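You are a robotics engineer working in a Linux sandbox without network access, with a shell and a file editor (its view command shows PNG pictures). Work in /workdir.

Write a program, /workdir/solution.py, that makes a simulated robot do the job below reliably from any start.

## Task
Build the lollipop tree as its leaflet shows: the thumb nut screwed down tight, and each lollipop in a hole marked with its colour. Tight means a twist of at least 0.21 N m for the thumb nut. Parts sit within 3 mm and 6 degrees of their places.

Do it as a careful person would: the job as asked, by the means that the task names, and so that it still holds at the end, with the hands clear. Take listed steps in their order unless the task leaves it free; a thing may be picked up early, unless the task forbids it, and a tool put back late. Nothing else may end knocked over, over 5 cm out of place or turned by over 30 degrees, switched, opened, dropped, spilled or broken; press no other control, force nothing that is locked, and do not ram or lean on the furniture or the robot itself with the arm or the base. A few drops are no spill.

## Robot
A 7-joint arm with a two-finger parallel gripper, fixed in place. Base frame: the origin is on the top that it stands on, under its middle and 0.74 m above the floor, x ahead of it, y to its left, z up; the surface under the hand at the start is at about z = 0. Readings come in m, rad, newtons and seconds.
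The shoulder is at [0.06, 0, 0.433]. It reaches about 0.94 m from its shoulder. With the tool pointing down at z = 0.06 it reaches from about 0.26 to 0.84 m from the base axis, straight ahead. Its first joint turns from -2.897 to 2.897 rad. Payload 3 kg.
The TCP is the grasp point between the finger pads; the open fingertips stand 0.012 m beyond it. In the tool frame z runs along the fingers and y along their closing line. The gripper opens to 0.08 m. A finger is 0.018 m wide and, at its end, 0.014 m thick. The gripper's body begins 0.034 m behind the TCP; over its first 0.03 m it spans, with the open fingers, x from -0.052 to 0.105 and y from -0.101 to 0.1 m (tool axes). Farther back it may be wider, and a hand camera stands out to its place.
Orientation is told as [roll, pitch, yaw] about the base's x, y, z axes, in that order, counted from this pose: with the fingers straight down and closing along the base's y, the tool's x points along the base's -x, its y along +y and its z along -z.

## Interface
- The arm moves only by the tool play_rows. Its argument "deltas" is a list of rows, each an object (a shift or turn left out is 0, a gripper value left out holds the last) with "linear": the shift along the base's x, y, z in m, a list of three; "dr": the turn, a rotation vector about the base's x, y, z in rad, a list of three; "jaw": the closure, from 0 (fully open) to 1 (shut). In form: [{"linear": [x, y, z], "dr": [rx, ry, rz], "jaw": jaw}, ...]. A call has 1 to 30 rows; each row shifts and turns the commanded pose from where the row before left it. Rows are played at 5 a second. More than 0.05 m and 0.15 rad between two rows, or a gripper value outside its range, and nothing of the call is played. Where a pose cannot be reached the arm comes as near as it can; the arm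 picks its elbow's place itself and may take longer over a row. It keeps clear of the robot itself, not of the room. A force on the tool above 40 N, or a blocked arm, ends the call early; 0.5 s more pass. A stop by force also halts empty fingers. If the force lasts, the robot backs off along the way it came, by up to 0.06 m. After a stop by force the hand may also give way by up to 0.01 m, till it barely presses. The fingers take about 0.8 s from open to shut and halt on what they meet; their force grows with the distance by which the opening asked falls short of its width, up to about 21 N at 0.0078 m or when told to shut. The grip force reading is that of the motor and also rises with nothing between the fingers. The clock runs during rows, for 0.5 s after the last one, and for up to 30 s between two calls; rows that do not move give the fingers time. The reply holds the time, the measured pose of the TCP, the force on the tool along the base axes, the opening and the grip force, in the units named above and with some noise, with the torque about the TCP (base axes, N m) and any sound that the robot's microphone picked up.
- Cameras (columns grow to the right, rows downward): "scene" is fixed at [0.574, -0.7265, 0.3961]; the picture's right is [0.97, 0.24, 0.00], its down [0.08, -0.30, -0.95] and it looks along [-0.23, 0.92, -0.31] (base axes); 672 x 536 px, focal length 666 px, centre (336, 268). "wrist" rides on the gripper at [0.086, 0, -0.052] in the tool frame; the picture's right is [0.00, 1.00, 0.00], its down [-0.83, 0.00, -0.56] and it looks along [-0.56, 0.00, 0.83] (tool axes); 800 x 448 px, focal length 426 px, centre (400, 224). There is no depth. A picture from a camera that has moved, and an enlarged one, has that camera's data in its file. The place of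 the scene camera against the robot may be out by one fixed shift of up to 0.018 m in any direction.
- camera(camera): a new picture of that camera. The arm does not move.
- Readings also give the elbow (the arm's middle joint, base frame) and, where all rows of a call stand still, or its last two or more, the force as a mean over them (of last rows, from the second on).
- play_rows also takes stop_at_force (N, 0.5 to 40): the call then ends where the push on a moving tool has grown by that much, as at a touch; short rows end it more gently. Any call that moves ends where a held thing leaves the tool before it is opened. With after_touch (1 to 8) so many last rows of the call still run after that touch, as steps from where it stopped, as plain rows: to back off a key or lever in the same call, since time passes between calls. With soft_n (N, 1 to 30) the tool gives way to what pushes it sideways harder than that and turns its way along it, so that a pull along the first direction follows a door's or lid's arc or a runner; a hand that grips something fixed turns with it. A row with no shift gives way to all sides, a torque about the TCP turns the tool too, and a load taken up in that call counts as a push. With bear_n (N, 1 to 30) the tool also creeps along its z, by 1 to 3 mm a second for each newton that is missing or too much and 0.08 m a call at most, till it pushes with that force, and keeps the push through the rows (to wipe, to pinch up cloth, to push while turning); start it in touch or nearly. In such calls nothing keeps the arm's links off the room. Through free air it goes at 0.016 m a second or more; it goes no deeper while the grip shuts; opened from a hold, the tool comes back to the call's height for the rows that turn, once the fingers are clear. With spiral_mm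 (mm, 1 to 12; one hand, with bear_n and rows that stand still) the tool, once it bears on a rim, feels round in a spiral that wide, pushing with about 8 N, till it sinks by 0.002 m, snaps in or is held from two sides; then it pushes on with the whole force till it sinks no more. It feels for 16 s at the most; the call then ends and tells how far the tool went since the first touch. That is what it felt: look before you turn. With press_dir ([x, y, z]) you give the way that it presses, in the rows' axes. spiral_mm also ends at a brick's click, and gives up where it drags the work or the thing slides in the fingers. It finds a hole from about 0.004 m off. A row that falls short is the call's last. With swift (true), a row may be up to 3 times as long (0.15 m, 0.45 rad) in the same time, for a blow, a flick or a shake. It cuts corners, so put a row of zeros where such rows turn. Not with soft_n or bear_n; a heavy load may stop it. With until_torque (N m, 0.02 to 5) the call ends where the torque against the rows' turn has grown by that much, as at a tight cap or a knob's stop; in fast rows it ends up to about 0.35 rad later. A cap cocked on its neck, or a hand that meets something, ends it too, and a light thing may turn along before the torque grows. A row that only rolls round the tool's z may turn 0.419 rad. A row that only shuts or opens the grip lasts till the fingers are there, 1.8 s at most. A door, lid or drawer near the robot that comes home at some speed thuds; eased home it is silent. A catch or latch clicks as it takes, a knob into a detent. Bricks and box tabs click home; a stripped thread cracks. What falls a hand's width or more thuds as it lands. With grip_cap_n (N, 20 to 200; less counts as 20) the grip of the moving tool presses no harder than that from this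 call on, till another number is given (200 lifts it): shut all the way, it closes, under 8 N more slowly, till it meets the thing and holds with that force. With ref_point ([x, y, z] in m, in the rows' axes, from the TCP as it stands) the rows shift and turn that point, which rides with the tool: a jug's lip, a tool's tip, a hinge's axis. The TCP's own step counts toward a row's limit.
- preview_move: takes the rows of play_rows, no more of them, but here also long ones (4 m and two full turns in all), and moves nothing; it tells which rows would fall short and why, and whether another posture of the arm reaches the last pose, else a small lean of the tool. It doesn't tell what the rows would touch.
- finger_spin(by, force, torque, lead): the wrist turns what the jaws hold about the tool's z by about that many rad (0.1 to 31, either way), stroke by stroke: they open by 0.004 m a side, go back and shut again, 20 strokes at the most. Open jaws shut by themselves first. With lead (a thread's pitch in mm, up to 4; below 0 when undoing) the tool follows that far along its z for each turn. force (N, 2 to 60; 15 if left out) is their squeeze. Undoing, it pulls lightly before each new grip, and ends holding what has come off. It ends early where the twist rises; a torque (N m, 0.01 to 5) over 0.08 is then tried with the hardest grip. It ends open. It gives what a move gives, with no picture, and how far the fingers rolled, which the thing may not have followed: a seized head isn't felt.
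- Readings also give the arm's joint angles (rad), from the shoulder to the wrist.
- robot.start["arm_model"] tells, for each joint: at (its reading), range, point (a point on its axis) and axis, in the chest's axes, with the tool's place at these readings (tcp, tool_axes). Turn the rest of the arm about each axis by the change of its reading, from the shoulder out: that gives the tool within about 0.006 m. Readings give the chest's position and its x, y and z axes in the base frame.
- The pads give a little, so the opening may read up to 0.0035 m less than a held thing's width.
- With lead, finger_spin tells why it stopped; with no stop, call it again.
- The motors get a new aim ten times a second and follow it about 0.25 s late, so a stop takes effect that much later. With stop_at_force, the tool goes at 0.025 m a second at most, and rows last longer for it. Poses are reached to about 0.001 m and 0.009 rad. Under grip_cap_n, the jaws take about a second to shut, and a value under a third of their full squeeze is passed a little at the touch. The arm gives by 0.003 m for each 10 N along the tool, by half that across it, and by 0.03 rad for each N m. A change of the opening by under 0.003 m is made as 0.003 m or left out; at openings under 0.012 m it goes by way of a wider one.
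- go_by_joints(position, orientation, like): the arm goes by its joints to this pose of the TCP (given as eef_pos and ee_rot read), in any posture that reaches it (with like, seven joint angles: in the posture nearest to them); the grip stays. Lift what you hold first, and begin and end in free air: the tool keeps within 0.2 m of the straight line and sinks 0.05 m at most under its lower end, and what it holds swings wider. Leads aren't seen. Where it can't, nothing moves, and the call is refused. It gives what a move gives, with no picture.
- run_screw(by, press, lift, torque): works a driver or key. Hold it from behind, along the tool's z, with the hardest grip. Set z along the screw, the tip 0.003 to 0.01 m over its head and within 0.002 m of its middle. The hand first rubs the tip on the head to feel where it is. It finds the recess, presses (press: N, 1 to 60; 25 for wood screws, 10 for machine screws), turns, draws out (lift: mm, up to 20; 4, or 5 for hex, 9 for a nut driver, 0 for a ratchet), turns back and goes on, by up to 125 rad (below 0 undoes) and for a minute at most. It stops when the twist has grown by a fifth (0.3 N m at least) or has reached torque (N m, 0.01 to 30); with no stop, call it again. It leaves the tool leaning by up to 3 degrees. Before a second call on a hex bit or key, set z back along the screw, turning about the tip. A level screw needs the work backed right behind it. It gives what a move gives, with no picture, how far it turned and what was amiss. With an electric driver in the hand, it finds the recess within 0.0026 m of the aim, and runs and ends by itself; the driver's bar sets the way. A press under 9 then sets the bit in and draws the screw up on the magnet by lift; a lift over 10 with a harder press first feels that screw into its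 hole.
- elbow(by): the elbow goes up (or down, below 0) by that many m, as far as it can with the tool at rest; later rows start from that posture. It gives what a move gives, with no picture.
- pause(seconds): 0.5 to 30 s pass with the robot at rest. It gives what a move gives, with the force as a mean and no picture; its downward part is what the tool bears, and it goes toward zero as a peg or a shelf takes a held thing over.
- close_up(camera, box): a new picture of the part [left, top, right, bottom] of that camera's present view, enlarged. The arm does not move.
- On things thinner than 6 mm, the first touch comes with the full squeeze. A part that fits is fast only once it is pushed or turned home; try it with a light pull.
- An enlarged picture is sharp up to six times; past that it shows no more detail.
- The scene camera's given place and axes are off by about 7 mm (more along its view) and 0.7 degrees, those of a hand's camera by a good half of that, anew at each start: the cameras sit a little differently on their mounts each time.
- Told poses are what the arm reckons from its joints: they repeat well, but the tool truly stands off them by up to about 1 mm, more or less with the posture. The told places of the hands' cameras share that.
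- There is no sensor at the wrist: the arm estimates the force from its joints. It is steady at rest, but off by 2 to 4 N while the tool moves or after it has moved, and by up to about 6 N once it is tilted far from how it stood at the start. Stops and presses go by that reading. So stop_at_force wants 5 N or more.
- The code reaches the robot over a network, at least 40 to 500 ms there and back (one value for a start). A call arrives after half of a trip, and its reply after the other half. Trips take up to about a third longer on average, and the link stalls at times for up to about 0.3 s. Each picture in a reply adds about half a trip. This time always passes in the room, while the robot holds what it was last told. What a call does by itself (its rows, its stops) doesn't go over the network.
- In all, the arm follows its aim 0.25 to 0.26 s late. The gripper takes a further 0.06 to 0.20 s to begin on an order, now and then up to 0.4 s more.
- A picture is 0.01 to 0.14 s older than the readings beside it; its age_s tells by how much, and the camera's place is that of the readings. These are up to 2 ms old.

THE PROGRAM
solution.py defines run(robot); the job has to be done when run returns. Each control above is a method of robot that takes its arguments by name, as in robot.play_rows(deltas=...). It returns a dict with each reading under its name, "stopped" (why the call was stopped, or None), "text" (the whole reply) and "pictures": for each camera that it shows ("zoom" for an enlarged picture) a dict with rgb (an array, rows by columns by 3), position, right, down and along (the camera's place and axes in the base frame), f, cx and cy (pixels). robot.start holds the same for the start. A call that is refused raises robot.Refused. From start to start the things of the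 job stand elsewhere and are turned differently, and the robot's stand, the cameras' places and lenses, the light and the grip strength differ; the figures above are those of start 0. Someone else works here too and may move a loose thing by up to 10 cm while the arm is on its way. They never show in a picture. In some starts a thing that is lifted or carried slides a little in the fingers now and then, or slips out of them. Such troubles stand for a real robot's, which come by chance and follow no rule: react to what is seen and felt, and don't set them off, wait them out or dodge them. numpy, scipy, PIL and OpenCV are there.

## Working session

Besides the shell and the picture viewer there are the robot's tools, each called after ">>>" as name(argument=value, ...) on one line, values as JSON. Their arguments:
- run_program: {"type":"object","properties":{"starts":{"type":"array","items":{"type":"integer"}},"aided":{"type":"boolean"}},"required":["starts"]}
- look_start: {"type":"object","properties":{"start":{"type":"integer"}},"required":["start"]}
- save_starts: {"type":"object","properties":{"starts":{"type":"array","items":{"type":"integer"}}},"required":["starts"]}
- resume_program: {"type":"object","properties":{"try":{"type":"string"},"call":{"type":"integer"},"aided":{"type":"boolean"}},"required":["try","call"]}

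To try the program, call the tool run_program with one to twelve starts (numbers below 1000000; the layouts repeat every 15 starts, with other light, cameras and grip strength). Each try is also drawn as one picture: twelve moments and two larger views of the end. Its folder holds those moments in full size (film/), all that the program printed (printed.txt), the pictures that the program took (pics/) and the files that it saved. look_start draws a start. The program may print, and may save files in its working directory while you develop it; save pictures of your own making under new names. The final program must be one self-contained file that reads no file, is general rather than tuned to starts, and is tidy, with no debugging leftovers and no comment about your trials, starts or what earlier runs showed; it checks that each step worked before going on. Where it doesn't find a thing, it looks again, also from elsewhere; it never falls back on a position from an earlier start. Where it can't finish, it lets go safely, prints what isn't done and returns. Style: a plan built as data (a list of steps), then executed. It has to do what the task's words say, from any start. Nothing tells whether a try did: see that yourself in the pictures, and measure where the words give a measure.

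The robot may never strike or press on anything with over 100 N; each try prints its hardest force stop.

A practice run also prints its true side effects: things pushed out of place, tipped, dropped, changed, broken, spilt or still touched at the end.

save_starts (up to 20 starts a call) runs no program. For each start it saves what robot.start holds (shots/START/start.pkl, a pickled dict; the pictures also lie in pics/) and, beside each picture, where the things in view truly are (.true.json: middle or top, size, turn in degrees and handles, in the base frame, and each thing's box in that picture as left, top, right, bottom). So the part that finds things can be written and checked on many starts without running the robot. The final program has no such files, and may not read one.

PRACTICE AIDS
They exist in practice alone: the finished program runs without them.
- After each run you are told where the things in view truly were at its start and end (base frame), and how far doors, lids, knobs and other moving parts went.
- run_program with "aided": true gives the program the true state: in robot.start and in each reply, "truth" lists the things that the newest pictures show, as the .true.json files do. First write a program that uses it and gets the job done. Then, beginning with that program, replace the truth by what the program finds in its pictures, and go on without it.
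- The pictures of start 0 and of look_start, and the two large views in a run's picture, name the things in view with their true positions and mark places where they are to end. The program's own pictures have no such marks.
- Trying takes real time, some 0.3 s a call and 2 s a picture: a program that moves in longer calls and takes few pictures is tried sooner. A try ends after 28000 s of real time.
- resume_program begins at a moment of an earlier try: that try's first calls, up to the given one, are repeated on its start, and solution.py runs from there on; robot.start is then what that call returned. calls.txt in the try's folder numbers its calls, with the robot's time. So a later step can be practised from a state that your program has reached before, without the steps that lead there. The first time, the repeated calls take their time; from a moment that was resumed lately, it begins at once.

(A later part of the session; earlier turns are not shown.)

>>> run_program(starts=[121,122,123,125,126,127])

```text
start 121: the program ran to its end; ended at 1190 s after 526 calls; force stops 0; side effects: none; picture: runs/043_start121/film.png
truly, at the start (base frame, m): lollipop tree foot middle [0.224, -0.268, 0.079], turned -80.0 degrees; large tier middle [0.24, -0.068, 0.03], turned -96.0 degrees; small tier middle [0.037, -0.453, 0.025], turned -178.0 degrees; red lollipop middle [0.245, -0.441, 0.008], turned -35.0 degrees; yellow lollipop middle [0.422, 0.085, 0.008], turned 103.0 degrees; red lollipop middle [0.399, -0.356, 0.008], turned -11.0 degrees; yellow lollipop middle [0.112, -0.628, 0.009], turned -14.0 degrees; red lollipop middle [0.391, -0.222, 0.008], turned 94.0 degrees; yellow lollipop middle [0.424, -0.617, 0.008], turned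 -67.0 degrees; red lollipop middle [0.509, 0.051, 0.008], turned 54.0 degrees; yellow lollipop middle [0.241, -0.716, 0.008], turned -111.0 degrees; green lollipop middle [0.182, -0.548, 0.008], turned -48.0 degrees; green lollipop middle [0.507, -0.523, 0.009], turned 12.0 degrees; green lollipop middle [0.248, -0.336, 0.008], turned 87.0 degrees; green lollipop middle [0.287, 0.086, 0.009], turned 158.0 degrees; thumb nut middle [0.187, -0.433, 0.013], turned 22.0 degrees
truly, at the end (base frame, m): lollipop tree foot middle [0.281, -0.323, 0.079], turned -79.0 degrees; large tier middle [0.281, -0.323, 0.065], turned -169.0 degrees; small tier middle [0.281, -0.323, 0.12], turned -169.0 degrees; red lollipop middle [0.358, -0.308, 0.085], turned -137.0 degrees; yellow lollipop middle [0.324, -0.257, 0.085], turned 30.0 degrees; red lollipop middle [0.267, -0.246, 0.085], turned 113.0 degrees; yellow lollipop middle [0.346, -0.369, 0.085], turned -53.0 degrees; red lollipop middle [0.205, -0.34, 0.085], turned -157.0 degrees; yellow lollipop middle [0.216, -0.279, 0.085], turned -173.0 degrees; red lollipop middle [0.295, -0.4, 0.085], turned -112.0 degrees; yellow lollipop middle [0.238, -0.389, 0.085], turned -128.0 degrees; green lollipop middle [0.302, -0.292, 0.145], turned 38.0 degrees; green lollipop middle [0.258, -0.356, 0.145], turned -111.0 degrees; green lollipop middle [0.25, -0.305, 0.145], turned 157.0 degrees; green lollipop middle [0.315, -0.346, 0.145], turned -61.0 degrees; thumb nut middle [0.281, -0.323, 0.158], turned 43.0 degrees
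The tree is built.

start 122: the program ran to its end; ended at 1082 s after 516 calls; force stops 0; side effects: none; picture: runs/043_start122/film.png
truly, at the start (base frame, m): lollipop tree foot middle [0.282, -0.205, 0.079], turned -92.0 degrees; large tier middle [0.243, 0.0, 0.03], turned -86.0 degrees; small tier middle [0.068, -0.19, 0.025], turned 150.0 degrees; red lollipop middle [0.491, -0.568, 0.008], turned -101.0 degrees; yellow lollipop middle [0.376, 0.188, 0.009], turned 62.0 degrees; red lollipop middle [0.05, -0.489, 0.008], turned -78.0 degrees; yellow lollipop middle [0.124, -0.342, 0.008], turned -39.0 degrees; red lollipop middle [0.313, -0.316, 0.008], turned 49.0 degrees; yellow lollipop middle [0.19, -0.341, 0.008], turned -47.0 degrees; red lollipop middle [0.447, 0.074, 0.008], turned 36.0 degrees; yellow lollipop middle [0.35, -0.66, 0.008], turned 179.0 degrees; green lollipop middle [0.177, -0.473, 0.008], turned 24.0 degrees; green lollipop middle [0.259, -0.402, 0.009], turned 52.0 degrees; green lollipop middle [0.431, -0.444, 0.009], turned -83.0 degrees; green lollipop middle [0.417, -0.219, 0.009], turned 146.0 degrees; thumb nut middle [0.022, -0.323, 0.013], turned 121.0 degrees
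truly, at the end (base frame, m): lollipop tree foot middle [0.304, -0.282, 0.079], turned -107.0 degrees; large tier middle [0.304, -0.283, 0.065], turned -107.0 degrees; small tier middle [0.304, -0.283, 0.12], turned 163.0 degrees; red lollipop middle [0.28, -0.358, 0.085], turned -112.0 degrees; yellow lollipop middle [0.374, -0.245, 0.085], turned 54.0 degrees; red lollipop middle [0.328, -0.207, 0.085], turned 45.0 degrees; yellow lollipop middle [0.234, -0.319, 0.085], turned -172.0 degrees; red lollipop middle [0.228, -0.26, 0.085], turned -157.0 degrees; yellow lollipop middle [0.268, -0.212, 0.085], turned 120.0 degrees; red lollipop middle [0.378, -0.306, 0.085], turned -53.0 degrees; yellow lollipop middle [0.34, -0.353, 0.085], turned -68.0 degrees; green lollipop middle [0.322, -0.317, 0.145], turned -90.0 degrees; green lollipop middle [0.269, -0.303, 0.145], turned -89.0 degrees; green lollipop middle [0.337, -0.265, 0.145], turned 0.0 degrees; green lollipop middle [0.286, -0.247, 0.145], turned 90.0 degrees; thumb nut middle [0.304, -0.282, 0.158], turned -169.0 degrees
The tree is built.

start 123: the program ran to its end; ended at 1238 s after 599 calls; force stops 0; side effects: none; picture: runs/043_start123/film.png
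truly, at the start (base frame, m): lollipop tree foot middle [0.317, -0.159, 0.079], turned 35.0 degrees; large tier middle [0.244, 0.176, 0.03], turned -45.0 degrees; small tier middle [0.506, -0.278, 0.025], turned -118.0 degrees; red lollipop middle [0.513, -0.049, 0.009], turned -94.0 degrees; yellow lollipop middle [0.17, 0.371, 0.009], turned -104.0 degrees; red lollipop middle [0.526, 0.156, 0.008], turned 68.0 degrees; yellow lollipop middle [0.622, 0.021, 0.008], turned 74.0 degrees; red lollipop middle [0.374, 0.079, 0.008], turned -24.0 degrees; yellow lollipop middle [0.781, -0.092, 0.008], turned -177.0 degrees; red lollipop middle [0.422, 0.032, 0.008], turned 112.0 degrees; yellow lollipop middle [0.432, -0.051, 0.008], turned -95.0 degrees; green lollipop middle [0.79, -0.205, 0.008], turned -163.0 degrees; green lollipop middle [0.495, 0.111, 0.008], turned 34.0 degrees; green lollipop middle [0.681, -0.259, 0.008], turned -28.0 degrees; green lollipop middle [0.487, 0.007, 0.008], turned 57.0 degrees; thumb nut middle [0.271, -0.028, 0.013], turned 75.0 degrees
truly, at the end (base frame, m): lollipop tree foot middle [0.436, -0.16, 0.079], turned 35.0 degrees; large tier middle [0.436, -0.16, 0.065], turned -55.0 degrees; small tier middle [0.436, -0.16, 0.12], turned -56.0 degrees; red lollipop middle [0.374, -0.206, 0.085], turned -120.0 degrees; yellow lollipop middle [0.361, -0.147, 0.085], turned -152.0 degrees; red lollipop middle [0.501, -0.115, 0.085], turned 30.0 degrees; yellow lollipop middle [0.513, -0.175, 0.085], turned -38.0 degrees; red lollipop middle [0.479, -0.222, 0.085], turned -19.0 degrees; yellow lollipop middle [0.424, -0.237, 0.085], turned -104.0 degrees; red lollipop middle [0.392, -0.094, 0.085], turned -6.0 degrees; yellow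 lollipop middle [0.45, -0.082, 0.085], turned 179.0 degrees; green lollipop middle [0.429, -0.197, 0.145], turned -82.0 degrees; green lollipop middle [0.476, -0.168, 0.145], turned -8.0 degrees; green lollipop middle [0.4, -0.155, 0.145], turned -60.0 degrees; green lollipop middle [0.445, -0.124, 0.145], turned -23.0 degrees; thumb nut middle [0.436, -0.16, 0.158], turned 119.0 degrees
The tree is built.

start 125: the program ran to its end; ended at 1062 s after 471 calls; force stops 0; side effects: none; picture: runs/043_start125/film.png
truly, at the start (base frame, m): lollipop tree foot middle [0.455, 0.004, 0.079], turned 127.0 degrees; large tier middle [0.246, 0.094, 0.03], turned -33.0 degrees; small tier middle [0.468, -0.397, 0.025], turned -68.0 degrees; red lollipop middle [0.869, -0.178, 0.008], turned -26.0 degrees; yellow lollipop middle [0.539, 0.083, 0.008], turned -64.0 degrees; red lollipop middle [0.649, -0.034, 0.008], turned 47.0 degrees; yellow lollipop middle [0.354, -0.241, 0.008], turned -53.0 degrees; red lollipop middle [0.311, -0.127, 0.008], turned -120.0 degrees; yellow lollipop middle [0.802, -0.264, 0.008], turned 10.0 degrees; red lollipop middle [0.183, 0.355, 0.008], turned 176.0 degrees; yellow lollipop middle [0.503, -0.098, 0.008], turned 65.0 degrees; green lollipop middle [0.794, -0.168, 0.008], turned -44.0 degrees; green lollipop middle [0.581, -0.337, 0.008], turned -84.0 degrees; green lollipop middle [0.726, -0.098, 0.009], turned 12.0 degrees; green lollipop middle [0.377, 0.358, 0.009], turned -106.0 degrees; thumb nut middle [0.495, -0.265, 0.013], turned 17.0 degrees
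truly, at the end (base frame, m): lollipop tree foot middle [0.455, 0.004, 0.079], turned 127.0 degrees; large tier middle [0.454, 0.004, 0.065], turned -143.0 degrees; small tier middle [0.454, 0.004, 0.12], turned -142.0 degrees; red lollipop middle [0.406, 0.067, 0.085], turned 97.0 degrees; yellow lollipop middle [0.379, 0.012, 0.085], turned 142.0 degrees; red lollipop middle [0.5, -0.057, 0.085], turned -75.0 degrees; yellow lollipop middle [0.443, -0.074, 0.085], turned -136.0 degrees; red lollipop middle [0.517, 0.052, 0.085], turned -30.0 degrees; yellow lollipop middle [0.531, -0.009, 0.085], turned -67.0 degrees; red lollipop middle [0.393, -0.042, 0.085], turned -135.0 degrees; yellow lollipop middle [0.464, 0.083, 0.085], turned 120.0 degrees; green lollipop middle [0.457, 0.043, 0.145], turned 105.0 degrees; green lollipop middle [0.416, 0.011, 0.145], turned 104.0 degrees; green lollipop middle [0.449, -0.036, 0.145], turned -113.0 degrees; green lollipop middle [0.494, -0.002, 0.145], turned 90.0 degrees; thumb nut middle [0.455, 0.004, 0.158], turned -146.0 degrees
The tree is built.

start 126: the program ran to its end; ended at 1247 s after 565 calls; force stops 0; side effects: none; picture: runs/043_start126/film.png
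truly, at the start (base frame, m): lollipop tree foot middle [0.318, -0.26, 0.079], turned -92.0 degrees; large tier middle [0.227, -0.049, 0.03], turned -95.0 degrees; small tier middle [0.196, -0.4, 0.025], turned 96.0 degrees; red lollipop middle [0.29, -0.485, 0.008], turned 38.0 degrees; yellow lollipop middle [0.308, 0.116, 0.008], turned -26.0 degrees; red lollipop middle [0.488, -0.519, 0.009], turned 72.0 degrees; yellow lollipop middle [0.108, -0.51, 0.008], turned -95.0 degrees; red lollipop middle [0.485, -0.083, 0.008], turned -42.0 degrees; yellow lollipop middle [0.287, -0.627, 0.008], turned -59.0 degrees; red lollipop middle [0.456, -0.247, 0.008], turned 128.0 degrees; yellow lollipop middle [0.58, -0.555, 0.008], turned -79.0 degrees; green lollipop middle [0.175, -0.62, 0.008], turned -1.0 degrees; green lollipop middle [0.414, -0.288, 0.016], turned -40.0 degrees; green lollipop middle [0.221, -0.281, 0.016], turned -148.0 degrees; green lollipop middle [0.418, -0.348, 0.008], turned 43.0 degrees; thumb nut middle [0.477, -0.38, 0.013], turned 53.0 degrees
truly, at the end (base frame, m): lollipop tree foot middle [0.328, -0.308, 0.079], turned -88.0 degrees; large tier middle [0.328, -0.308, 0.065], turned -178.0 degrees; small tier middle [0.328, -0.308, 0.12], turned 92.0 degrees; red lollipop middle [0.254, -0.312, 0.085], turned -172.0 degrees; yellow lollipop middle [0.383, -0.251, 0.085], turned 35.0 degrees; red lollipop middle [0.408, -0.305, 0.085], turned 45.0 degrees; yellow lollipop middle [0.271, -0.254, 0.085], turned 180.0 degrees; red lollipop middle [0.33, -0.387, 0.085], turned -98.0 degrees; yellow lollipop middle [0.274, -0.366, 0.085], turned -97.0 degrees; red lollipop middle [0.325, -0.229, 0.085], turned 52.0 degrees; yellow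 lollipop middle [0.385, -0.36, 0.085], turned -45.0 degrees; green lollipop middle [0.357, -0.336, 0.145], turned -68.0 degrees; green lollipop middle [0.3, -0.281, 0.145], turned -60.0 degrees; green lollipop middle [0.354, -0.278, 0.145], turned 70.0 degrees; green lollipop middle [0.302, -0.338, 0.145], turned -120.0 degrees; thumb nut middle [0.328, -0.308, 0.158], turned 139.0 degrees
The tree is built.

start 127: the program ran to its end; ended at 1495 s after 643 calls; force stops 0; side effects: none; picture: runs/043_start127/film.png
truly, at the start (base frame, m): lollipop tree foot middle [0.395, 0.091, 0.079], turned 52.0 degrees; large tier middle [0.609, 0.202, 0.03], turned -132.0 degrees; red lollipop middle [0.289, -0.335, 0.008], turned -74.0 degrees; yellow lollipop middle [0.647, -0.047, 0.008], turned -68.0 degrees; red lollipop middle [0.259, -0.075, 0.008], turned -143.0 degrees; yellow lollipop middle [0.181, -0.155, 0.008], turned -119.0 degrees; red lollipop middle [0.593, -0.088, 0.008], turned -162.0 degrees; yellow lollipop middle [0.487, -0.105, 0.008], turned 57.0 degrees; red lollipop middle [0.833, 0.225, 0.008], turned -7.0 degrees; yellow lollipop middle [0.442, -0.027, 0.008], turned -75.0 degrees; green lollipop middle [0.08, -0.218, 0.008], turned 36.0 degrees; green lollipop middle [0.432, -0.227, 0.009], turned -105.0 degrees; green lollipop middle [0.402, -0.104, 0.008], turned 3.0 degrees; green lollipop middle [0.524, -0.061, 0.008], turned 4.0 degrees; thumb nut middle [0.317, -0.42, 0.013], turned 65.0 degrees; lollipop tree leaflet middle [0.671, -0.204, 0.133], turned -135.0 degrees
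truly, at the end (base frame, m): lollipop tree foot middle [0.453, 0.09, 0.079], turned 52.0 degrees; large tier middle [0.453, 0.089, 0.065], turned 142.0 degrees; small tier middle [0.453, 0.089, 0.12], turned -38.0 degrees; red lollipop middle [0.501, 0.148, 0.085], turned 15.0 degrees; yellow lollipop middle [0.532, 0.098, 0.085], turned 0.0 degrees; red lollipop middle [0.391, 0.138, 0.085], turned 135.0 degrees; yellow lollipop middle [0.445, 0.168, 0.085], turned 134.0 degrees; red lollipop middle [0.404, 0.027, 0.085], turned -177.0 degrees; yellow lollipop middle [0.464, 0.011, 0.085], turned -120.0 degrees; red lollipop middle [0.516, 0.041, 0.085], turned -15.0 degrees; yellow lollipop middle [0.375, 0.081, 0.085], turned -150.0 degrees; green lollipop middle [0.461, 0.051, 0.145], turned -113.0 degrees; green lollipop middle [0.493, 0.095, 0.145], turned -45.0 degrees; green lollipop middle [0.415, 0.085, 0.145], turned -15.0 degrees; green lollipop middle [0.448, 0.13, 0.145], turned 60.0 degrees; thumb nut middle [0.453, 0.09, 0.158], turned 159.0 degrees
The tree is built.
```

```bash
cd /workdir; cat src/f_find.py
```

```text
# ---------------------------------------------------------------- finding things

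CELL, CLEAR_STICK = 0.003, 0.9
LEVELS = np.array([0, FOOT_THICKNESS, DISC_THICKNESS, BLOCK_HEIGHT,
                   *(kind.seat + DISC_THICKNESS for kind in TIERS.values())])  # on which the nut can lie
RESTING_LEANS = 0, 50, 90, 134, 180  # of the nut, in degrees
STATIONS = np.concatenate([[0.017, 0.022], np.linspace(0.031, STICK_REACH - 0.0015, 12),
                           STICK_REACH + np.array([0.003, 0.006])])


class TopView:
    """The bench as seen from above, put together from several views."""

    def __init__(self, views, leaflet, fixtures):
        self.views, (self.origin, self.yaw), self.maps = views, leaflet, {}
        across, ahead = np.meshgrid(np.arange(-BENCH_SIDE, BENCH_SIDE, CELL), np.arange(-0.68, SHEET_DEPTH, CELL))
        self.cells = self.origin + np.stack([across, ahead, 0 * ahead], -1) @ rz(self.yaw).T
        coarse, self.weights = self.cells[::8, ::8] + 0.02 * UP, []
        for view in views:
            clear = np.float32(~fixtures.hides(view.eye, coarse)) * (0.4 / norm(coarse - view.eye)) ** 3
            self.weights.append(cv2.resize(clear, self.cells.shape[1::-1]) * view.shows(self.cells))

    def map(self, colour, z):
        """From 1 where all views show the colour at that height to -1 where none does; 0 where unseen."""
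        if (colour, z) not in self.maps:
            votes = sum(weight * (2 * view.at(colour, view.project(self.cells + z * UP)) - 1)
                        for view, weight in zip(self.views, self.weights))
            self.maps[colour, z] = np.float32(votes / (sum(self.weights) + 0.03))
        return self.maps[colour, z]

    def match(self, patterns, z, size, angles):
        """The best place and axes for patterns (colour, signed distance from its patches), and its score."""
        span_ = CELL * np.arange(-int(size / CELL), int(size / CELL) + 1)
        points, best = np.stack(np.meshgrid(span_, span_, [0]), -1)[:, :, 0], (-1,)
        for angle in angles:
            total = 0
            for colour, distance in patterns:
                gaps = distance(points @ rz(angle))
                inside, border = gaps < -0.001, (gaps > 0.002) & (gaps < 0.008)
                kernel = np.float32(inside / inside.sum() - border / border.sum())
                total = total + cv2.filter2D(self.map(colour, z), -1, kernel, borderType=cv2.BORDER_CONSTANT)
            cell = np.unravel_index(total.argmax(), total.shape)
            if total[cell] / 2 / len(patterns) > best[0]:
                best = total[cell] / 2 / len(patterns), self.cells[cell], rz(self.yaw + angle)
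        return best


def find_foot(top):
    score, place, axes = top.match([("orange", lambda p: norm(p) - FOOT_RADIUS)], 0.012, FOOT_RADIUS + 0.01, [0.0])
    return fit(Foot("foot", place, axes), top.views, FLAT, WIDE) if score > 0.4 else None


def find_tier(top, name, screwed_down=False):
    """A tier by its marks: on the table, in its seat, or else caught on the post or on something low."""
    kind = TIERS[name]

    def marks(colour):
        middles = kind.ring * heading(np.array([angle for c, angle in kind.marks if c == colour]))
        return colour, lambda p: np.abs(norm(p[..., None, :] - middles).min(-1) - 0.007) - 0.004

    patterns, angles = [marks(c) for c in sorted(dict(kind.marks))], np.arange(0, np.pi / 2, 0.004 / kind.ring)
    searches = ((0, kind.seat), 0.3), ((0, 0.013, BLOCK_HEIGHT, 0.055, kind.seat, POST_SHOULDER), 0.15)
    for heights, least in [((kind.seat,), 0.1)] if screwed_down else searches:
        matches = [(*top.match(patterns, z + DISC_THICKNESS, kind.ring + 0.02, angles), z) for z in heights]
        for score, place, axes, z in sorted(matches, key=lambda match: -match[0]):
            if score > least:
                tier = Tier(name, place + z * UP, axes)
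                if not screwed_down:
                    tier = fit(tier, top.views, ANYHOW, WIDE[1:], (0.01, 0.1))
                if z in (0, kind.seat) and abs(tier.place[2] - z) < 0.003 and tier.axes[2, 2] > np.cos(rad(3)):
                    tier = fit(Tier(name, at_height(tier.place, z), rz(tier.yaw)), top.views, FLAT_TURNING)
                if confirmed(tier, top.views, share=0.3):
                    return tier
    return None


def find_block(top, name):
    half = np.array([BLOCK_LENGTH / 2, BLOCK_WIDTHS[name] / 2, 1])
    score, place, axes = top.match([("wood", lambda p: (np.abs(p) - half).max(-1))], BLOCK_HEIGHT, 0.135,
                                   rad(np.arange(0, 180, 3)))
    return fit(Block(name, place, axes), top.views, FLAT_TURNING, WIDE) if score > 0.5 else None


def round_blobs(view, colour):
    """Middles and radii, in pixels, of the round parts of a colour's patches."""
    mask = np.uint8(view.layer(colour))
    outlines = [c for c in cv2.findContours(mask, cv2.RETR_EXTERNAL, cv2.CHAIN_APPROX_SIMPLE)[0] if len(c) > 6]
    depth = cv2.distanceTransform(cv2.drawContours(mask, outlines, -1, 1, -1), cv2.DIST_L2, 5)
    blobs = []
    while depth.max() > 4 and len(blobs) < 30:
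        _, radius, _, middle = cv2.minMaxLoc(depth)
        blobs.append((np.array(middle) + 0.5, radius))
        cv2.circle(depth, middle, int(1.5 * radius), 0, -1)
    return blobs


def ball_votes(views, colour, places, radius):
    """For each view and place, how well a ball shows there (1 at best), or nan where it is out of the picture."""
    ring, votes = circle(1.0, count=12)[:, :2], []
    for view in views:
        pixels = view.project(places)[:, None]
        size = (radius * view.focal / np.maximum(view.depth(places), 0.02))[:, None, None]
        inside, outside = (view.at(colour, pixels + share * size * ring).mean(1) for share in (0.75, 1.4))
        votes.append(np.where(view.shows(places), inside - outside, np.nan))
    return np.array(votes)


def find_balls(views, colour, radius, room, heights):
    """Middles of balls of a colour, the surest first."""
    found = []
    for view in views:
        for pixel, size in round_blobs(view, colour):
            places = view.on_level(pixel, heights)
            ratio = size * view.depth(places) / (radius * view.focal)
            places = places[(ratio > 0.72) & (ratio < 1.25) & (room.solid_distance(places) > radius - 0.006)]
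            if len(places):
                votes = ball_votes(views, colour, places, radius)
                total = np.nansum(np.maximum(votes - 0.3, -0.15), 0) - 2 * places[:, 2]
                found.append((total.max(), places[total.argmax()]))
    kept = []
    for total, place in sorted(found, key=lambda f: -f[0]):
        if total > 0.25 and all(norm(place - other) > 1.5 * radius for other in kept):
            kept.append(place)
    return kept


def middle_hue(place, views, radius):
    hues = [view.at("hsv", view.project(place + circle(radius, count=12)))
            for view in views if view.shows(place)] + [np.zeros((0, 3))]
    hues = np.vstack(hues)
    hues = hues[(hues[:, 1] > 0.5) & (np.abs(hues[:, 0] - 45) < 15), 0]
    return np.median(hues) if len(hues) else 0.0


def find_nut(views, room, foot):
    """The nut: on the stud, or else on the table or on another part, where it is taken to be upright."""
    nuts = [fit(Nut("nut", at_height(foot.place, NUT_SEAT + 0.004), np.eye(3)), views, (2,), WIDE[1:])] if foot else []
    nuts += [fit(Nut("nut", place - NUT_MIDDLE * UP, np.eye(3)), views, FLAT)
             for place in find_balls(views, "amber", NUT_RADIUS, room, LEVELS + NUT_MIDDLE)]
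    return next((nut for nut in nuts if confirmed(nut, views, room, share=0.4)
                 and 30 < middle_hue(nut.middle, views, 0.006) < 43), None)


def nut_votes(view, nut):
    """How closely a view shows the nut's outlines, allowing for a small error of the camera."""
    _, slopes, offsets = edge_offsets(view, fit(nut, [view], FREE, FINE[1:], (0.0005, 0)), 0.0015)
    return (np.exp(-(np.nan_to_num(offsets / norm(slopes), nan=1) / 0.0006) ** 2) - 0.4).sum()


def find_lean(views, nut):
    """The nut as it lies, from enlarged pictures."""
    nuts = [fit(start, views, ANYHOW, NEAR, (0.002, 0.3)) for start in nut.taken_as(WholeNut).leaning(RESTING_LEANS)]
    best = max(nuts, key=lambda fitted: sum(nut_votes(view, fitted) for view in views))
    if not confirmed(best, views, share=0.4):
        raise Trouble("the nut is not where it was")
    nut = best.taken_as(Nut).pointing(UP if best.upright else best.axes[:, 2])
    return nut.resting_on(at_height(best.middle, LEVELS[np.abs(LEVELS + NUT_MIDDLE - best.middle[2]).argmin()]))


def find_stance(views, lollipop, block):
    """A lollipop that stands in a block, and the way from the sunk part of its stick to the nearest hole."""
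    block = fit(block, views, FLAT_TURNING, NEAR, (0.002, 0.02))
    head = fit(lollipop, views, FREE).taken_as(WholeLollipop)
    seen = max((fit(head.pointing(stick), views, ANYHOW, NEAR, (0.002, 0.06)) for stick in (head.stick, -UP)),
               key=lambda fitted: sum(support(fitted, view, reach=0.0005)[0] for view in views))
    if not confirmed(seen.taken_as(Lollipop), views):
        raise Trouble(f"the {lollipop.title} is not where it was")
    return seen.taken_as(Lollipop), min((block.holes() - seen.shank) * (1, 1, 0), key=norm)


def sideways(pixels):
    """For lines of pixels, the direction across each."""
    return (unit(pixels[:, -1] - pixels[:, 0] + 1e-9) @ [[0, 1], [-1, 0]])[:, None]


def stick_votes(view, lollipop, sticks, hidden):
    """For each direction, how well the view shows a wrapper's twist and then a white stick that way."""
    points = lollipop.place + STATIONS[:, None] * sticks[:, None]
    pixels = view.project(points)
    scale = view.focal / np.maximum(view.depth(points), 0.02)
    side = sideways(pixels) * scale[..., None]
    left, a, b, right = (view.at("tone", pixels + across * side) for across in (-0.0036, -0.0007, 0.0007, 0.0036))
    middle = (a + b) / 2
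    lighter = middle.min(-1) - np.maximum(left.min(-1), right.min(-1))
    unlike = np.minimum(norm(middle - left), norm(middle - right)) - 0.5 * norm(left - right) - np.ptp(middle, axis=-1)
    ridge = np.tanh(np.maximum(lighter, 0.35 * unlike) / 0.15).clip(0)
    twist = view.at(lollipop.name, pixels[:, :2]) - 0.5
    past_head = norm(pixels - view.project(lollipop.place)) > (HEAD_RADIUS + 0.002) * scale
    votes = np.hstack([3 * twist, ridge[:, 2:-2] - 0.15, -ridge[:, -2:]])
    return (votes * (past_head & ~hidden & (view.at("open", pixels) > 0.99))).sum(1) / 15


def directions(count):
    k = np.arange(count) + 0.5
    z = 1 - 2 * k / count
    return np.sqrt(1 - z * z)[:, None] * heading(k * np.pi * (3 - np.sqrt(5))) + z[:, None] * UP


def best_direction(score, sticks):
    for keep, spread in ((10, 0.025), (4, 0.01), (2, 0.004)):
        sticks = sticks[np.argsort(-score(sticks))[:keep]]
        sticks = unit(np.vstack([sticks] + [sticks + size * spread * offset
                                            for size in (0.5, 1.2) for offset in directions(14)]))
    return sticks[score(sticks).argmax()]


def find_stick(lollipop, views, room):
    """The lollipop with its stick turned as the views show it and as it can rest."""
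    views = sorted((v for v in views if v.shows(lollipop.place)), key=lambda v: norm(v.eye - lollipop.place))[:6]
    room = room.around(lollipop.place, 0.1)
    aloft = min(lollipop.place[2], room.solid_distance(lollipop.place)) > HEAD_RADIUS + 0.02

    def score(sticks):
        tips = lollipop.place + STICK_REACH * sticks
        inside = room.solid_distance(lollipop.place + STATIONS[:, None] * sticks[:, None]) < -0.002
        resting = 3 * (sticks[:, 2] < -0.99) if aloft else np.exp(-((tips[:, 2] - STICK_RADIUS) / 0.002) ** 2)
        return (sum(stick_votes(view, lollipop, sticks, inside) for view in views) + 0.1 * resting
                - 2 * (tips[:, 2] < -0.001) - 0.5 * inside[:, :7].any(1))

    drop = np.clip((lollipop.place[2] - STICK_RADIUS) / STICK_REACH, -1, 1)
    to_table = circle(np.sqrt(1 - drop ** 2), -drop, 240)
    return lollipop.pointing(best_direction(score, np.vstack([directions(2500), to_table])))


def same_head(head, other, views):
    """Whether a head is another one over again, be it at a wrong distance from the camera."""
    offset = other.place - head.place
    sights = [unit(head.place - view.eye) for view in views if view.shows(head.place)]
    return norm(offset) < 0.02 or (head.name == other.name and all(norm(np.cross(s, offset)) < 0.008 for s in sights))


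def find_heads(views, room, known=()):
    """The heads of the lollipops, other than those already known."""
    found = list(known)
    for colour in LOLLIPOP_COLOURS:
        for place in find_balls(views, colour, HEAD_RADIUS, room, np.arange(HEAD_HEIGHT, 0.2, 0.004)):
            head = fit(Lollipop(colour, place, np.eye(3)), views, FREE)
            if head.place[2] < HEAD_HEIGHT + 0.004:
                head = fit(replace(head, place=at_height(head.place, HEAD_HEIGHT)), views, FLAT)
            if (not any(same_head(head, other, views) for other in found) and confirmed(head, views, room)
                    and room.solid_distance(head.place) > HEAD_RADIUS / 2
                    and (colour != "yellow" or middle_hue(head.place, views, 0.005) > 43)):
                found.append(head)
    return found[len(known):]


def standing(colour, hole):
    return Lollipop(colour, hole + (STICK_REACH - HOLE_DEPTH) * UP, DOWN)


def seated_in(hole, head):
    """The lollipop standing in the hole, if its head is where it then would be."""
    reach = hole - HOLE_DEPTH * UP - head.place
    fits = norm(reach[:2]) < 0.01 and abs(norm(reach) - STICK_REACH) < 0.005 and reach[2] < 0
    return head.pointing(unit(reach)) if fits else None


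def find_planted(views, room, colour, hole):
    head = fit(standing(colour, hole), views, FLAT, WIDE[1:], (0.004, 0))
    return seated_in(hole, head) if confirmed(head, views, room, share=0.33) else None


def find_things(views, leaflet, screwed_down):
    """Everything on the bench that the views show; under the tight nut the tiers stand as one."""
    room = leaflet_shape(*leaflet) + STAND
    top = TopView(views, leaflet, room)
    large = find_tier(top, "large tier", screwed_down)
    if screwed_down:
        small = large and Tier("small tier", at_height(large.place, TIERS["small tier"].seat), large.axes)
    else:
        small = find_tier(top, "small tier")
    hidden = large is not None and large.place[2] == large.kind.seat
    foot = Foot("foot", at_height(large.place, 0), large.axes) if hidden else find_foot(top)
    things = [t for t in (foot, large, small, *(find_block(top, name) for name in BLOCK_WIDTHS)) if t]
    room = sum((thing.shape() for thing in things), room)
    marks = [mark for tier in (large, small) if tier for mark in tier.holes()]
    planted = list(filter(None, (find_planted(views, room, *mark) for mark in marks if screwed_down)))
    for head in find_heads(views, room, planted):
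        seated = (seated_in(hole, head) for _, hole in marks)
        things.append(next(filter(None, seated), None) or find_stick(head, views, room))
    return things + planted + list(filter(None, [find_nut(views, room, foot)]))


def calibrate_on_bench(camera, views, leaflet):
    """Calibrates the camera, first roughly on the big things and then on the marks and the heads."""
    camera.seat_on(views)
    for finely in (False, True):
        room = leaflet_shape(*leaflet) + STAND
        top = TopView(views, leaflet, room)
        things = [t for t in (find_foot(top), *(find_block(top, name) for name in BLOCK_WIDTHS)) if t]
        if finely:
            tiers = [t for t in (find_tier(top, name) for name in TIERS) if t]
            things = tiers + find_heads(views, sum((thing.shape() for thing in things + tiers), room))
        calibrate(camera, [(t, FREE if t.place[2] > 0.02 else t.slides) for t in things], views,
                  (0.003, 0.002, 0.0015) if finely else (0.02, 0.012, 0.006, 0.003))
        leaflet = find_leaflet(views, leaflet)
    return leaflet


def find_post(view, foot):
    """The square post, from an enlarged picture from above."""
    posts = [fit(Post("post", foot.place, rz(yaw)), [view], FLAT_TURNING, (0.003, 0.0015, 0.0007, 0.0004))
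             for yaw in rad([0, 22.5, 45, 67.5])]
    post = max(posts, key=lambda p: support(p, view, reach=0.0003)[0])
    found, due = support(post, view, reach=0.0003)
    if found < max(20, 0.6 * due):
        raise Trouble("the post's square is not clear")
    return post


def held_stick_votes(view, tones, lollipop, sticks):
    """For each direction, how well a near view shows the two sides of a stick that ends where it should."""
    stations = np.concatenate([np.linspace(0.034, STICK_REACH - 0.005, 14),
                               STICK_REACH + 0.001 * np.array([-3.1, -2.3, -1.5, -0.7, 0.0, 1.1, 1.7, 2.4])])
    points = lollipop.place + stations[:, None] * sticks[:, None]
    pixels = view.project(points)
    side = sideways(pixels) * view.focal / view.depth(points)[..., None]
    left, a, middle, b, right = (lookup(tones, pixels + d * side) for d in (-0.0028, -0.001, 0, 0.001, 0.0028))
    sides = (np.tanh(norm(left - a) / 0.12) + np.tanh(norm(right - b) / 0.12)) / 2
    core = (a + 2 * middle + b) / 4
    ridge, steps = norm(core - left) + norm(core - right) - norm(left - right), norm(np.diff(core, axis=1))
    inside, beyond = ridge[:, 15:19].min(1), ridge[:, 19:].mean(1)
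    ending = (inside - beyond) / (inside + 2 * beyond + 0.04)
    evenness = (steps[:, 18] - steps[:, 10:17].max(1)) / (steps[:, 10:19].max(1) + 0.04)
    return sides[:, :18].mean(1) + 0.35 * ending + 0.25 * evenness


def find_held_lollipop(views, held):
    """The lollipop between the fingers, measured afresh as far as the views show it; poses are in the tool's frame."""
    view, (place, axes) = views[-1], views[-1].hand
    expected = found = held.moved(place, axes).taken_as(WrappedHead)
    across = unit(np.cross(expected.place - view.eye, axes[:, 1]))
    pitch, skew = grid(rad(np.arange(-30, 31, 0.75)), rad(np.arange(-14, 14.1, 0.5)))

    def votes(sticks):
        return np.mean([held_stick_votes(view, other.layer("tone"), head, sticks) for other in views], 0)

    def score(sticks):
        moved = norm(view.ray(view.project(head.place + STICK_REACH * sticks)) - unit(expected.tip - view.eye))
        return votes(sticks) + 0.12 * np.exp(-(moved / 0.006) ** 2) - 0.8 * norm(sticks - expected.stick)

    for _ in range(2):
        head = expected.pointing(found.stick)
        slide = max(np.arange(-0.012, 0.0121, 0.001),
                    key=lambda d: support(head.shifted(d * across), view, reach=0.001)[0] - 500 * abs(d))
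        head = fit(head.shifted(slide * across), [view], FREE, FINE, (0.0005, 0))
        stick = best_direction(score, axes @ ry(pitch) @ rz(skew) @ held.stick)
        clear = votes(stick[None])[0] > CLEAR_STICK
        found = head.pointing(stick if clear else expected.stick)
    if not confirmed(found, [view], share=0.3):
        raise Trouble("the lollipop is not between the fingers")
    if clear:
        found = fit(found.taken_as(WholeLollipop), [view], ANYHOW, (0.0004,), (0.0002, 0.01))
    return found.taken_as(Lollipop).seen_from(place, axes)
```

```bash
cd /workdir/dev; cat ev.sh; ./ev.sh 043 | cut -c1-220 | head -60
```

```text
#!/bin/bash
# events of a run
for d in /workdir/runs/$1*; do [ -f $d/trace.txt ] && mv $d/trace.txt $d/printed.txt; echo "## $(basename $d): $(grep -c '^   #' $d/printed.txt) calls, $(grep -c '^> shift @' $d/printed.txt) shifts, $(grep -c '^> survey' $d/printed.txt) surveys, $(grep '^< press_down' $d/printed.txt | awk '$3>0.0075' | wc -l) misses"
awk '/^   # /{n=$2} /looking again|^Not done|^The tree|Error|Traceback|KeyboardInt/{print "   @" n, $0}' $d/printed.txt | cut -c1-200; done
## 043_start121: 526 calls, 6 shifts, 3 surveys, 5 misses
   @92 room round the foot: the red lollipop is not where it was; looking again
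   @526 The tree is built.
## 043_start122: 516 calls, 7 shifts, 2 surveys, 0 misses
   @516 The tree is built.
## 043_start123: 599 calls, 9 shifts, 4 surveys, 0 misses
   @79 room round the foot: the red lollipop is not where it was; looking again
   @338 red lollipop 1 in its hole: the red lollipop is not where it was; looking again
   @599 The tree is built.
## 043_start125: 471 calls, 3 shifts, 3 surveys, 1 misses
   @229 green lollipop 4 in its hole: the green lollipop is not where it was; looking again
   @471 The tree is built.
## 043_start126: 565 calls, 9 shifts, 3 surveys, 2 misses
   @127 the foot within reach: the foot is not where it was; looking again
   @565 The tree is built.
## 043_start127: 643 calls, 20 shifts, 2 surveys, 0 misses
   @643 The tree is built.
```

View /workdir/runs/043_start127/film.png

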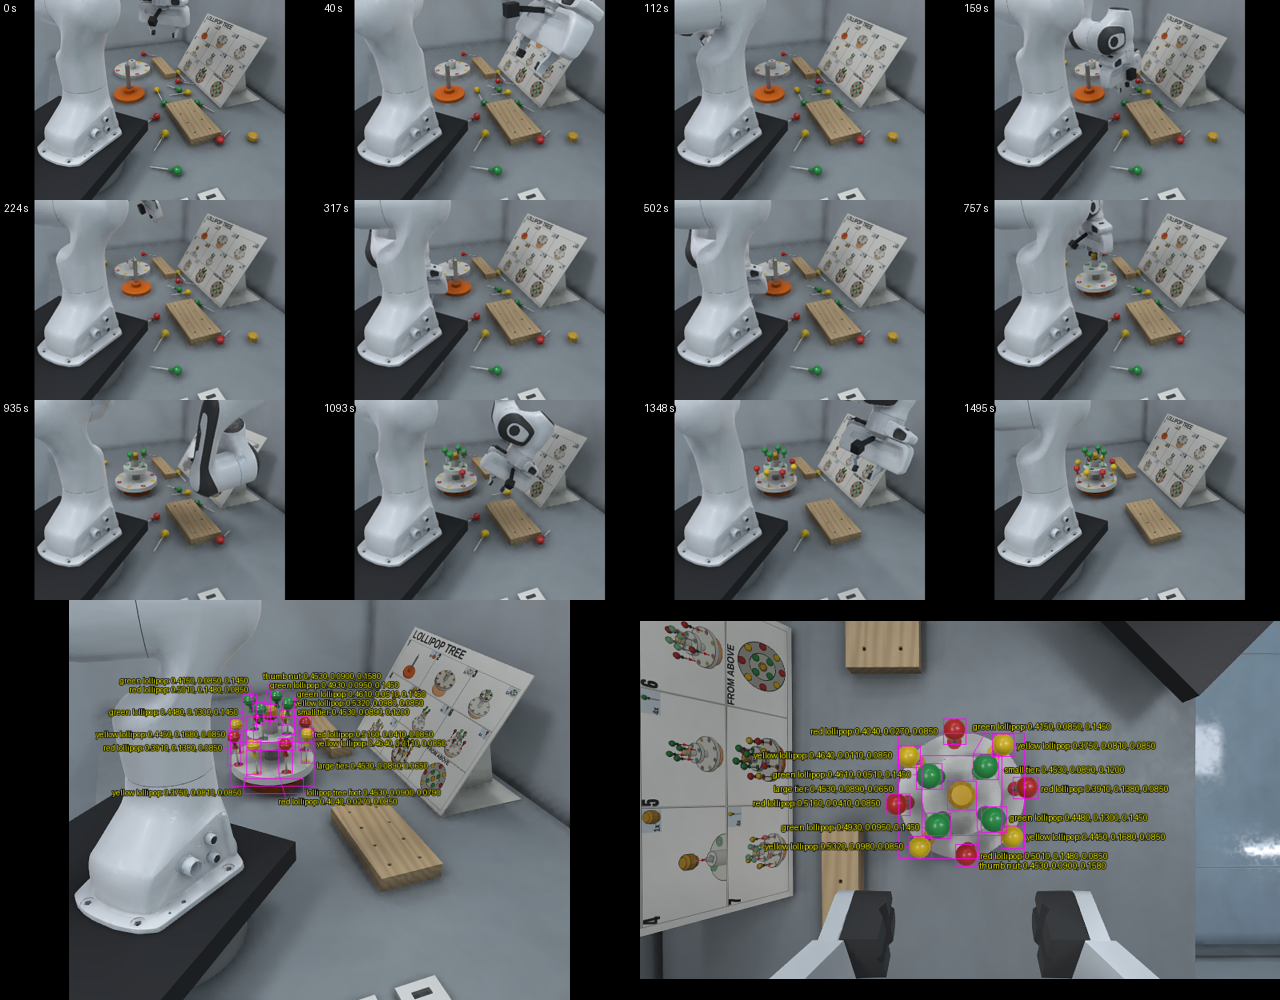

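```bash
cd /workdir/dev; cat trace_.py | head -90; grep -n -E '^> (shift|clear_site|place_foot|slide_foot|mount_tier|screw_nut|plant_lollipop|make_room_for)|^< put_down' ../runs/043_start127/printed.txt | cut -c1-200 | head -100
```

```text
"""development wrapper: logs calls, prints steps, compares with the truth when aided"""
import sys,time,pickle,traceback,copy; sys.path.insert(0,'/workdir/dev')
import main as M
from main import *
np.set_printoptions(precision=4,suppress=True,linewidth=220)
def desc(v):
    h=v.held;return '%s %s c%.1f gap%d a%d f%d off%s legs%d/%d'%(v.thing.name,v.thing.place,v.cost,v.gap*1e3,np.degrees(np.arctan2(h.axes[0,2],h.axes[2,2])),np.degrees(np.arcsin(h.axes[1,2])),(h.place*1e3).round().astype(int),len(v.empty.shifts)-1,len(v.loaded.shifts)-1)
class Spy:
    def __init__(s,robot,limit):
        s.robot=robot;s.start=robot.start;s.Refused=robot.Refused;s.log=[('start',{},robot.start)];s.n=0;s.limit=limit;s.states=[]
    def __getattr__(s,n):
        def f(**k):
            s.n+=1
            if s.n>s.limit: raise KeyboardInterrupt('call limit')
            try: r=getattr(s.robot,n)(**k)
            except s.Refused as e:
                print('   #',s.n,n,'REFUSED',e);s.log.append((n,k,str(e)));raise
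            s.log.append((n,k,r))
            if 'eef_pos' in r:
                o={a:b for a,b in k.items() if a not in('deltas','like','position','orientation')}
                if 'deltas' in k:o['rows']=len(k['deltas']);o.update({'jaw':round(d['jaw'],2) for d in k['deltas'] if 'jaw' in d})
                extra=[l for l in r['text'].split('\n') if not l.startswith(('chest','elbow','joint','clock','eef_pos','ee_rot','ft_force','moment','finger_gap','grip_force','stops so far','mean force'))]
                print('   #',s.n,n,o,'t%.0f'%r['clock'],np.array(r['eef_pos']),'F',np.round(r['ft_force'],1),'g',r['finger_gap'],' | '.join(extra))
            else: print('   #',s.n,n)
            return r
        return f
def show(x):
    if isinstance(x,tuple): return ' ; '.join(filter(None,map(show,x)))
    if isinstance(x,Visit): return desc(x)
    if isinstance(x,Lollipop): return '%s %s>%s'%(x.name,x.place,x.stick.round(3))
    if isinstance(x,Thing): return '%s %s yaw%.1f tilt%.1f'%(x.name,x.place,np.degrees(x.yaw),np.degrees(np.arccos(min(1,x.axes[2,2]))))
    if isinstance(x,(str,float,np.floating,bool)): return str(x if not isinstance(x,(float,np.floating)) else round(float(x),4))
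    if isinstance(x,np.ndarray) and x.size<8: return str(x)
    return ''
def hook(owner,name,spy,state=False):
    f=getattr(owner,name)
    def w(*a,**k):
        if state and spy.bench is not None:
            b=spy.bench;spy.states.append((spy.n,name,pickle.dumps({key:val for key,val in vars(b).items() if key!='arm'}|{'aim':b.arm.aim})))
        print('>',name,'@%d'%spy.n,*filter(None,map(show,(*a,*k.values()))));t0=time.process_time()
        r=f(*a,**k);dt=time.process_time()-t0
        if show(r) or dt>3: print('<',name,show(r),'%.1fs'%dt)
        if name=='survey':
            c=a[0].camera;print('      camera',c.shift*1e3,turn_between(np.eye(3),c.turn)*1e3,c.arm_errors.level*1e3,c.arm_errors.zeros*1e3)
            for t in a[0].things: print('     ',show(t))
        return r
    setattr(owner,name,w)
NAMES='find_stance rock find_lean approach take carry press_down let_go put_down shift slide_foot make_room_for better_site measure_post find_post measure_held_tier feel_for_post put_tip_in spin_nut find_held_lollipop pick_for_planting abandon'.split()
def run(robot,limit=1500,resume=None):
    spy=Spy(robot,limit);spy.bench=None;out=sys.stdout;sys.stdout=open('trace.txt','w')
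    for n in NAMES:
        if hasattr(M,n): hook(M,n,spy)
    for n in ('survey','look_again','follow_tree','inspect_nut'): hook(Bench,n,spy)
    def stepper(step):
        def act(b):
            spy.states.append((spy.n,step.goal,pickle.dumps({key:val for key,val in vars(b).items() if key!='arm'}|{'aim':b.arm.aim})))
            print('=====',step.goal,'@%d'%spy.n)
            try: return step.act(b)
            except Trouble: raise
            except Exception: traceback.print_exc(file=sys.stdout);raise
        return replace(step,act=act)
    M.PLAN[:]=[stepper(s) for s in M.PLAN]
    init=Bench.__init__
    def init2(b,r):
        spy.bench=b
        if resume is None: return init(b,r)
        import glob
        st=[x for x in pickle.load(open(glob.glob('/workdir/runs/'+resume[0])[0]+'/states.pkl','rb')) if x[0]==resume[1]][-1]
        d=pickle.loads(st[2]);b.arm=Arm(r);d.pop('level',0);c=d['camera'];c.arm_errors=getattr(c,'arm_errors',None) or ArmErrors(c.level);b.arm.allow_for(c.arm_errors);b.arm.aim=d.pop('aim');vars(b).update(d);spy.n=resume[1]
    Bench.__init__=init2
    try: M.run(spy)
    except BaseException: traceback.print_exc(file=sys.stdout)
    finally:
        sys.stdout.close();sys.stdout=out;print(open('trace.txt').read().strip().split('\n')[-1][:300])
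        pickle.dump(spy.log,open('log.pkl','wb'));pickle.dump(spy.states,open('states.pkl','wb'))
67:> make_room_for @39
68:> shift @39 small tier [0.2453 0.1552 0.    ] c0.3 gap60 a150 f0 off[-19   0  33] legs1/1
88:< put_down small tier [0.4525 0.3598 0.    ] yaw30.0 tilt0.0 0.5s
94:> make_room_for @52
95:> shift @52 yellow [ 0.4665 -0.0047  0.0129] c0.9 gap36 a75 f0 off[0 0 7] legs1/1
115:< put_down yellow [0.6286 0.3833 0.0129]>[-0.495  0.858 -0.137] 0.6s
121:> make_room_for @65
122:> shift @65 green [ 0.3839 -0.0757  0.0129] c1.5 gap42 a-75 f45 off[0 0 3] legs1/1
142:< put_down green [0.317  0.2707 0.0129]>[ 0.858 -0.495 -0.137] 0.7s
159:> slide_foot @82 foot [0.4542 0.0903 0.    ] yaw-38.3 tilt0.0
180:> make_room_for @95
181:> shift @95 red [ 0.5832 -0.0562  0.0129] c0.3 gap42 a75 f0 off[0 0 3] legs1/1
202:< put_down red [0.2875 0.147  0.0129]>[-0.858 -0.495 -0.137] 2.8s
209:> make_room_for @109
210:> shift @109 red [0.2881 0.1471 0.0129] c0.2 gap42 a75 f0 off[0 0 3] legs1/1
228:< put_down red [0.2875 0.147  0.0129]>[-0.858 -0.495 -0.137] 0.5s
233:> make_room_for @120
234:> shift @120 red [0.2876 0.1466 0.0129] c0.2 gap42 a75 f0 off[0 0 3] legs1/1
252:< put_down red [0.2875 0.147  0.0129]>[-0.858 -0.495 -0.137] 0.5s
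257:> make_room_for @131
258:> shift @131 red [0.2873 0.1461 0.0129] c0.2 gap42 a75 f0 off[0 0 3] legs1/1
276:< put_down red [0.2875 0.147  0.0129]>[-0.858 -0.495 -0.137] 0.4s
282:> make_room_for @142
283:> shift @142 red [0.2878 0.147  0.0129] c0.2 gap42 a75 f0 off[0 0 3] legs1/1
301:< put_down red [0.2875 0.147  0.0129]>[-0.858 -0.495 -0.137] 0.5s
306:> make_room_for @153
307:> shift @153 red [0.2875 0.147  0.0129] c0.2 gap42 a75 f0 off[0 0 3] legs1/1
325:< put_down red [0.2875 0.147  0.0129]>[-0.858 -0.495 -0.137] 0.4s
330:> make_room_for @164
331:> shift @164 red [0.2871 0.1467 0.0129] c0.2 gap42 a75 f0 off[0 0 3] legs1/1
349:< put_down red [0.2875 0.147  0.0129]>[-0.858 -0.495 -0.137] 0.3s
354:> make_room_for @175
355:> shift @175 red [0.2873 0.1467 0.0129] c0.2 gap42 a75 f0 off[0 0 3] legs1/1
373:< put_down red [0.2875 0.147  0.0129]>[-0.858 -0.495 -0.137] 0.5s
378:> make_room_for @186
379:> shift @186 red [0.2873 0.1467 0.0129] c0.2 gap42 a75 f0 off[0 0 3] legs1/1
397:< put_down red [0.2875 0.147  0.0129]>[-0.858 -0.495 -0.137] 0.4s
402:> make_room_for @197
403:> shift @197 red [0.2876 0.1469 0.0129] c0.2 gap42 a75 f0 off[0 0 3] legs1/1
421:< put_down red [0.2875 0.147  0.0129]>[-0.858 -0.495 -0.137] 0.4s
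426:> make_room_for @208
427:> shift @208 red [0.2874 0.1466 0.0129] c0.2 gap42 a75 f0 off[0 0 3] legs1/1
445:< put_down red [0.2875 0.147  0.0129]>[-0.858 -0.495 -0.137] 0.5s
451:> make_room_for @219
452:> shift @219 red [0.2872 0.1466 0.0129] c0.2 gap42 a75 f0 off[0 0 3] legs1/1
470:< put_down red [0.2875 0.147  0.0129]>[-0.858 -0.495 -0.137] 0.4s
475:> make_room_for @230
476:> shift @230 red [0.2878 0.1469 0.0129] c0.2 gap42 a75 f0 off[0 0 3] legs1/1
494:< put_down red [0.2875 0.147  0.0129]>[-0.858 -0.495 -0.137] 0.4s
499:> make_room_for @241
500:> shift @241 red [0.2877 0.147  0.0129] c0.2 gap42 a75 f0 off[0 0 3] legs1/1
518:< put_down red [0.2875 0.147  0.0129]>[-0.858 -0.495 -0.137] 0.4s
800:> make_room_for @386
801:> shift @386 green [ 0.4407 -0.1952  0.0129] c2.7 gap36 a75 f45 off[0 0 3] legs1/1
821:< put_down green [0.4525 0.3938 0.0129]>[-0.    -0.991 -0.137] 1.1s
1019:> make_room_for @487
1020:> shift @487 red [ 0.257  -0.3288  0.0129] c1.6 gap22 a90 f0 off[-60   0   9] legs1/1
1041:< put_down red [0.4355 0.3892 0.0129]>[ 0.495 -0.858 -0.137] 1.0s
1236:> make_room_for @590
1237:> shift @590 yellow [ 0.6676 -0.0226  0.0129] c4.9 gap32 a-29 f-55 off[6 0 9] legs1/1
1258:< put_down yellow [0.4525 0.3938 0.0129]>[-0.    -0.991 -0.137] 0.9s
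```

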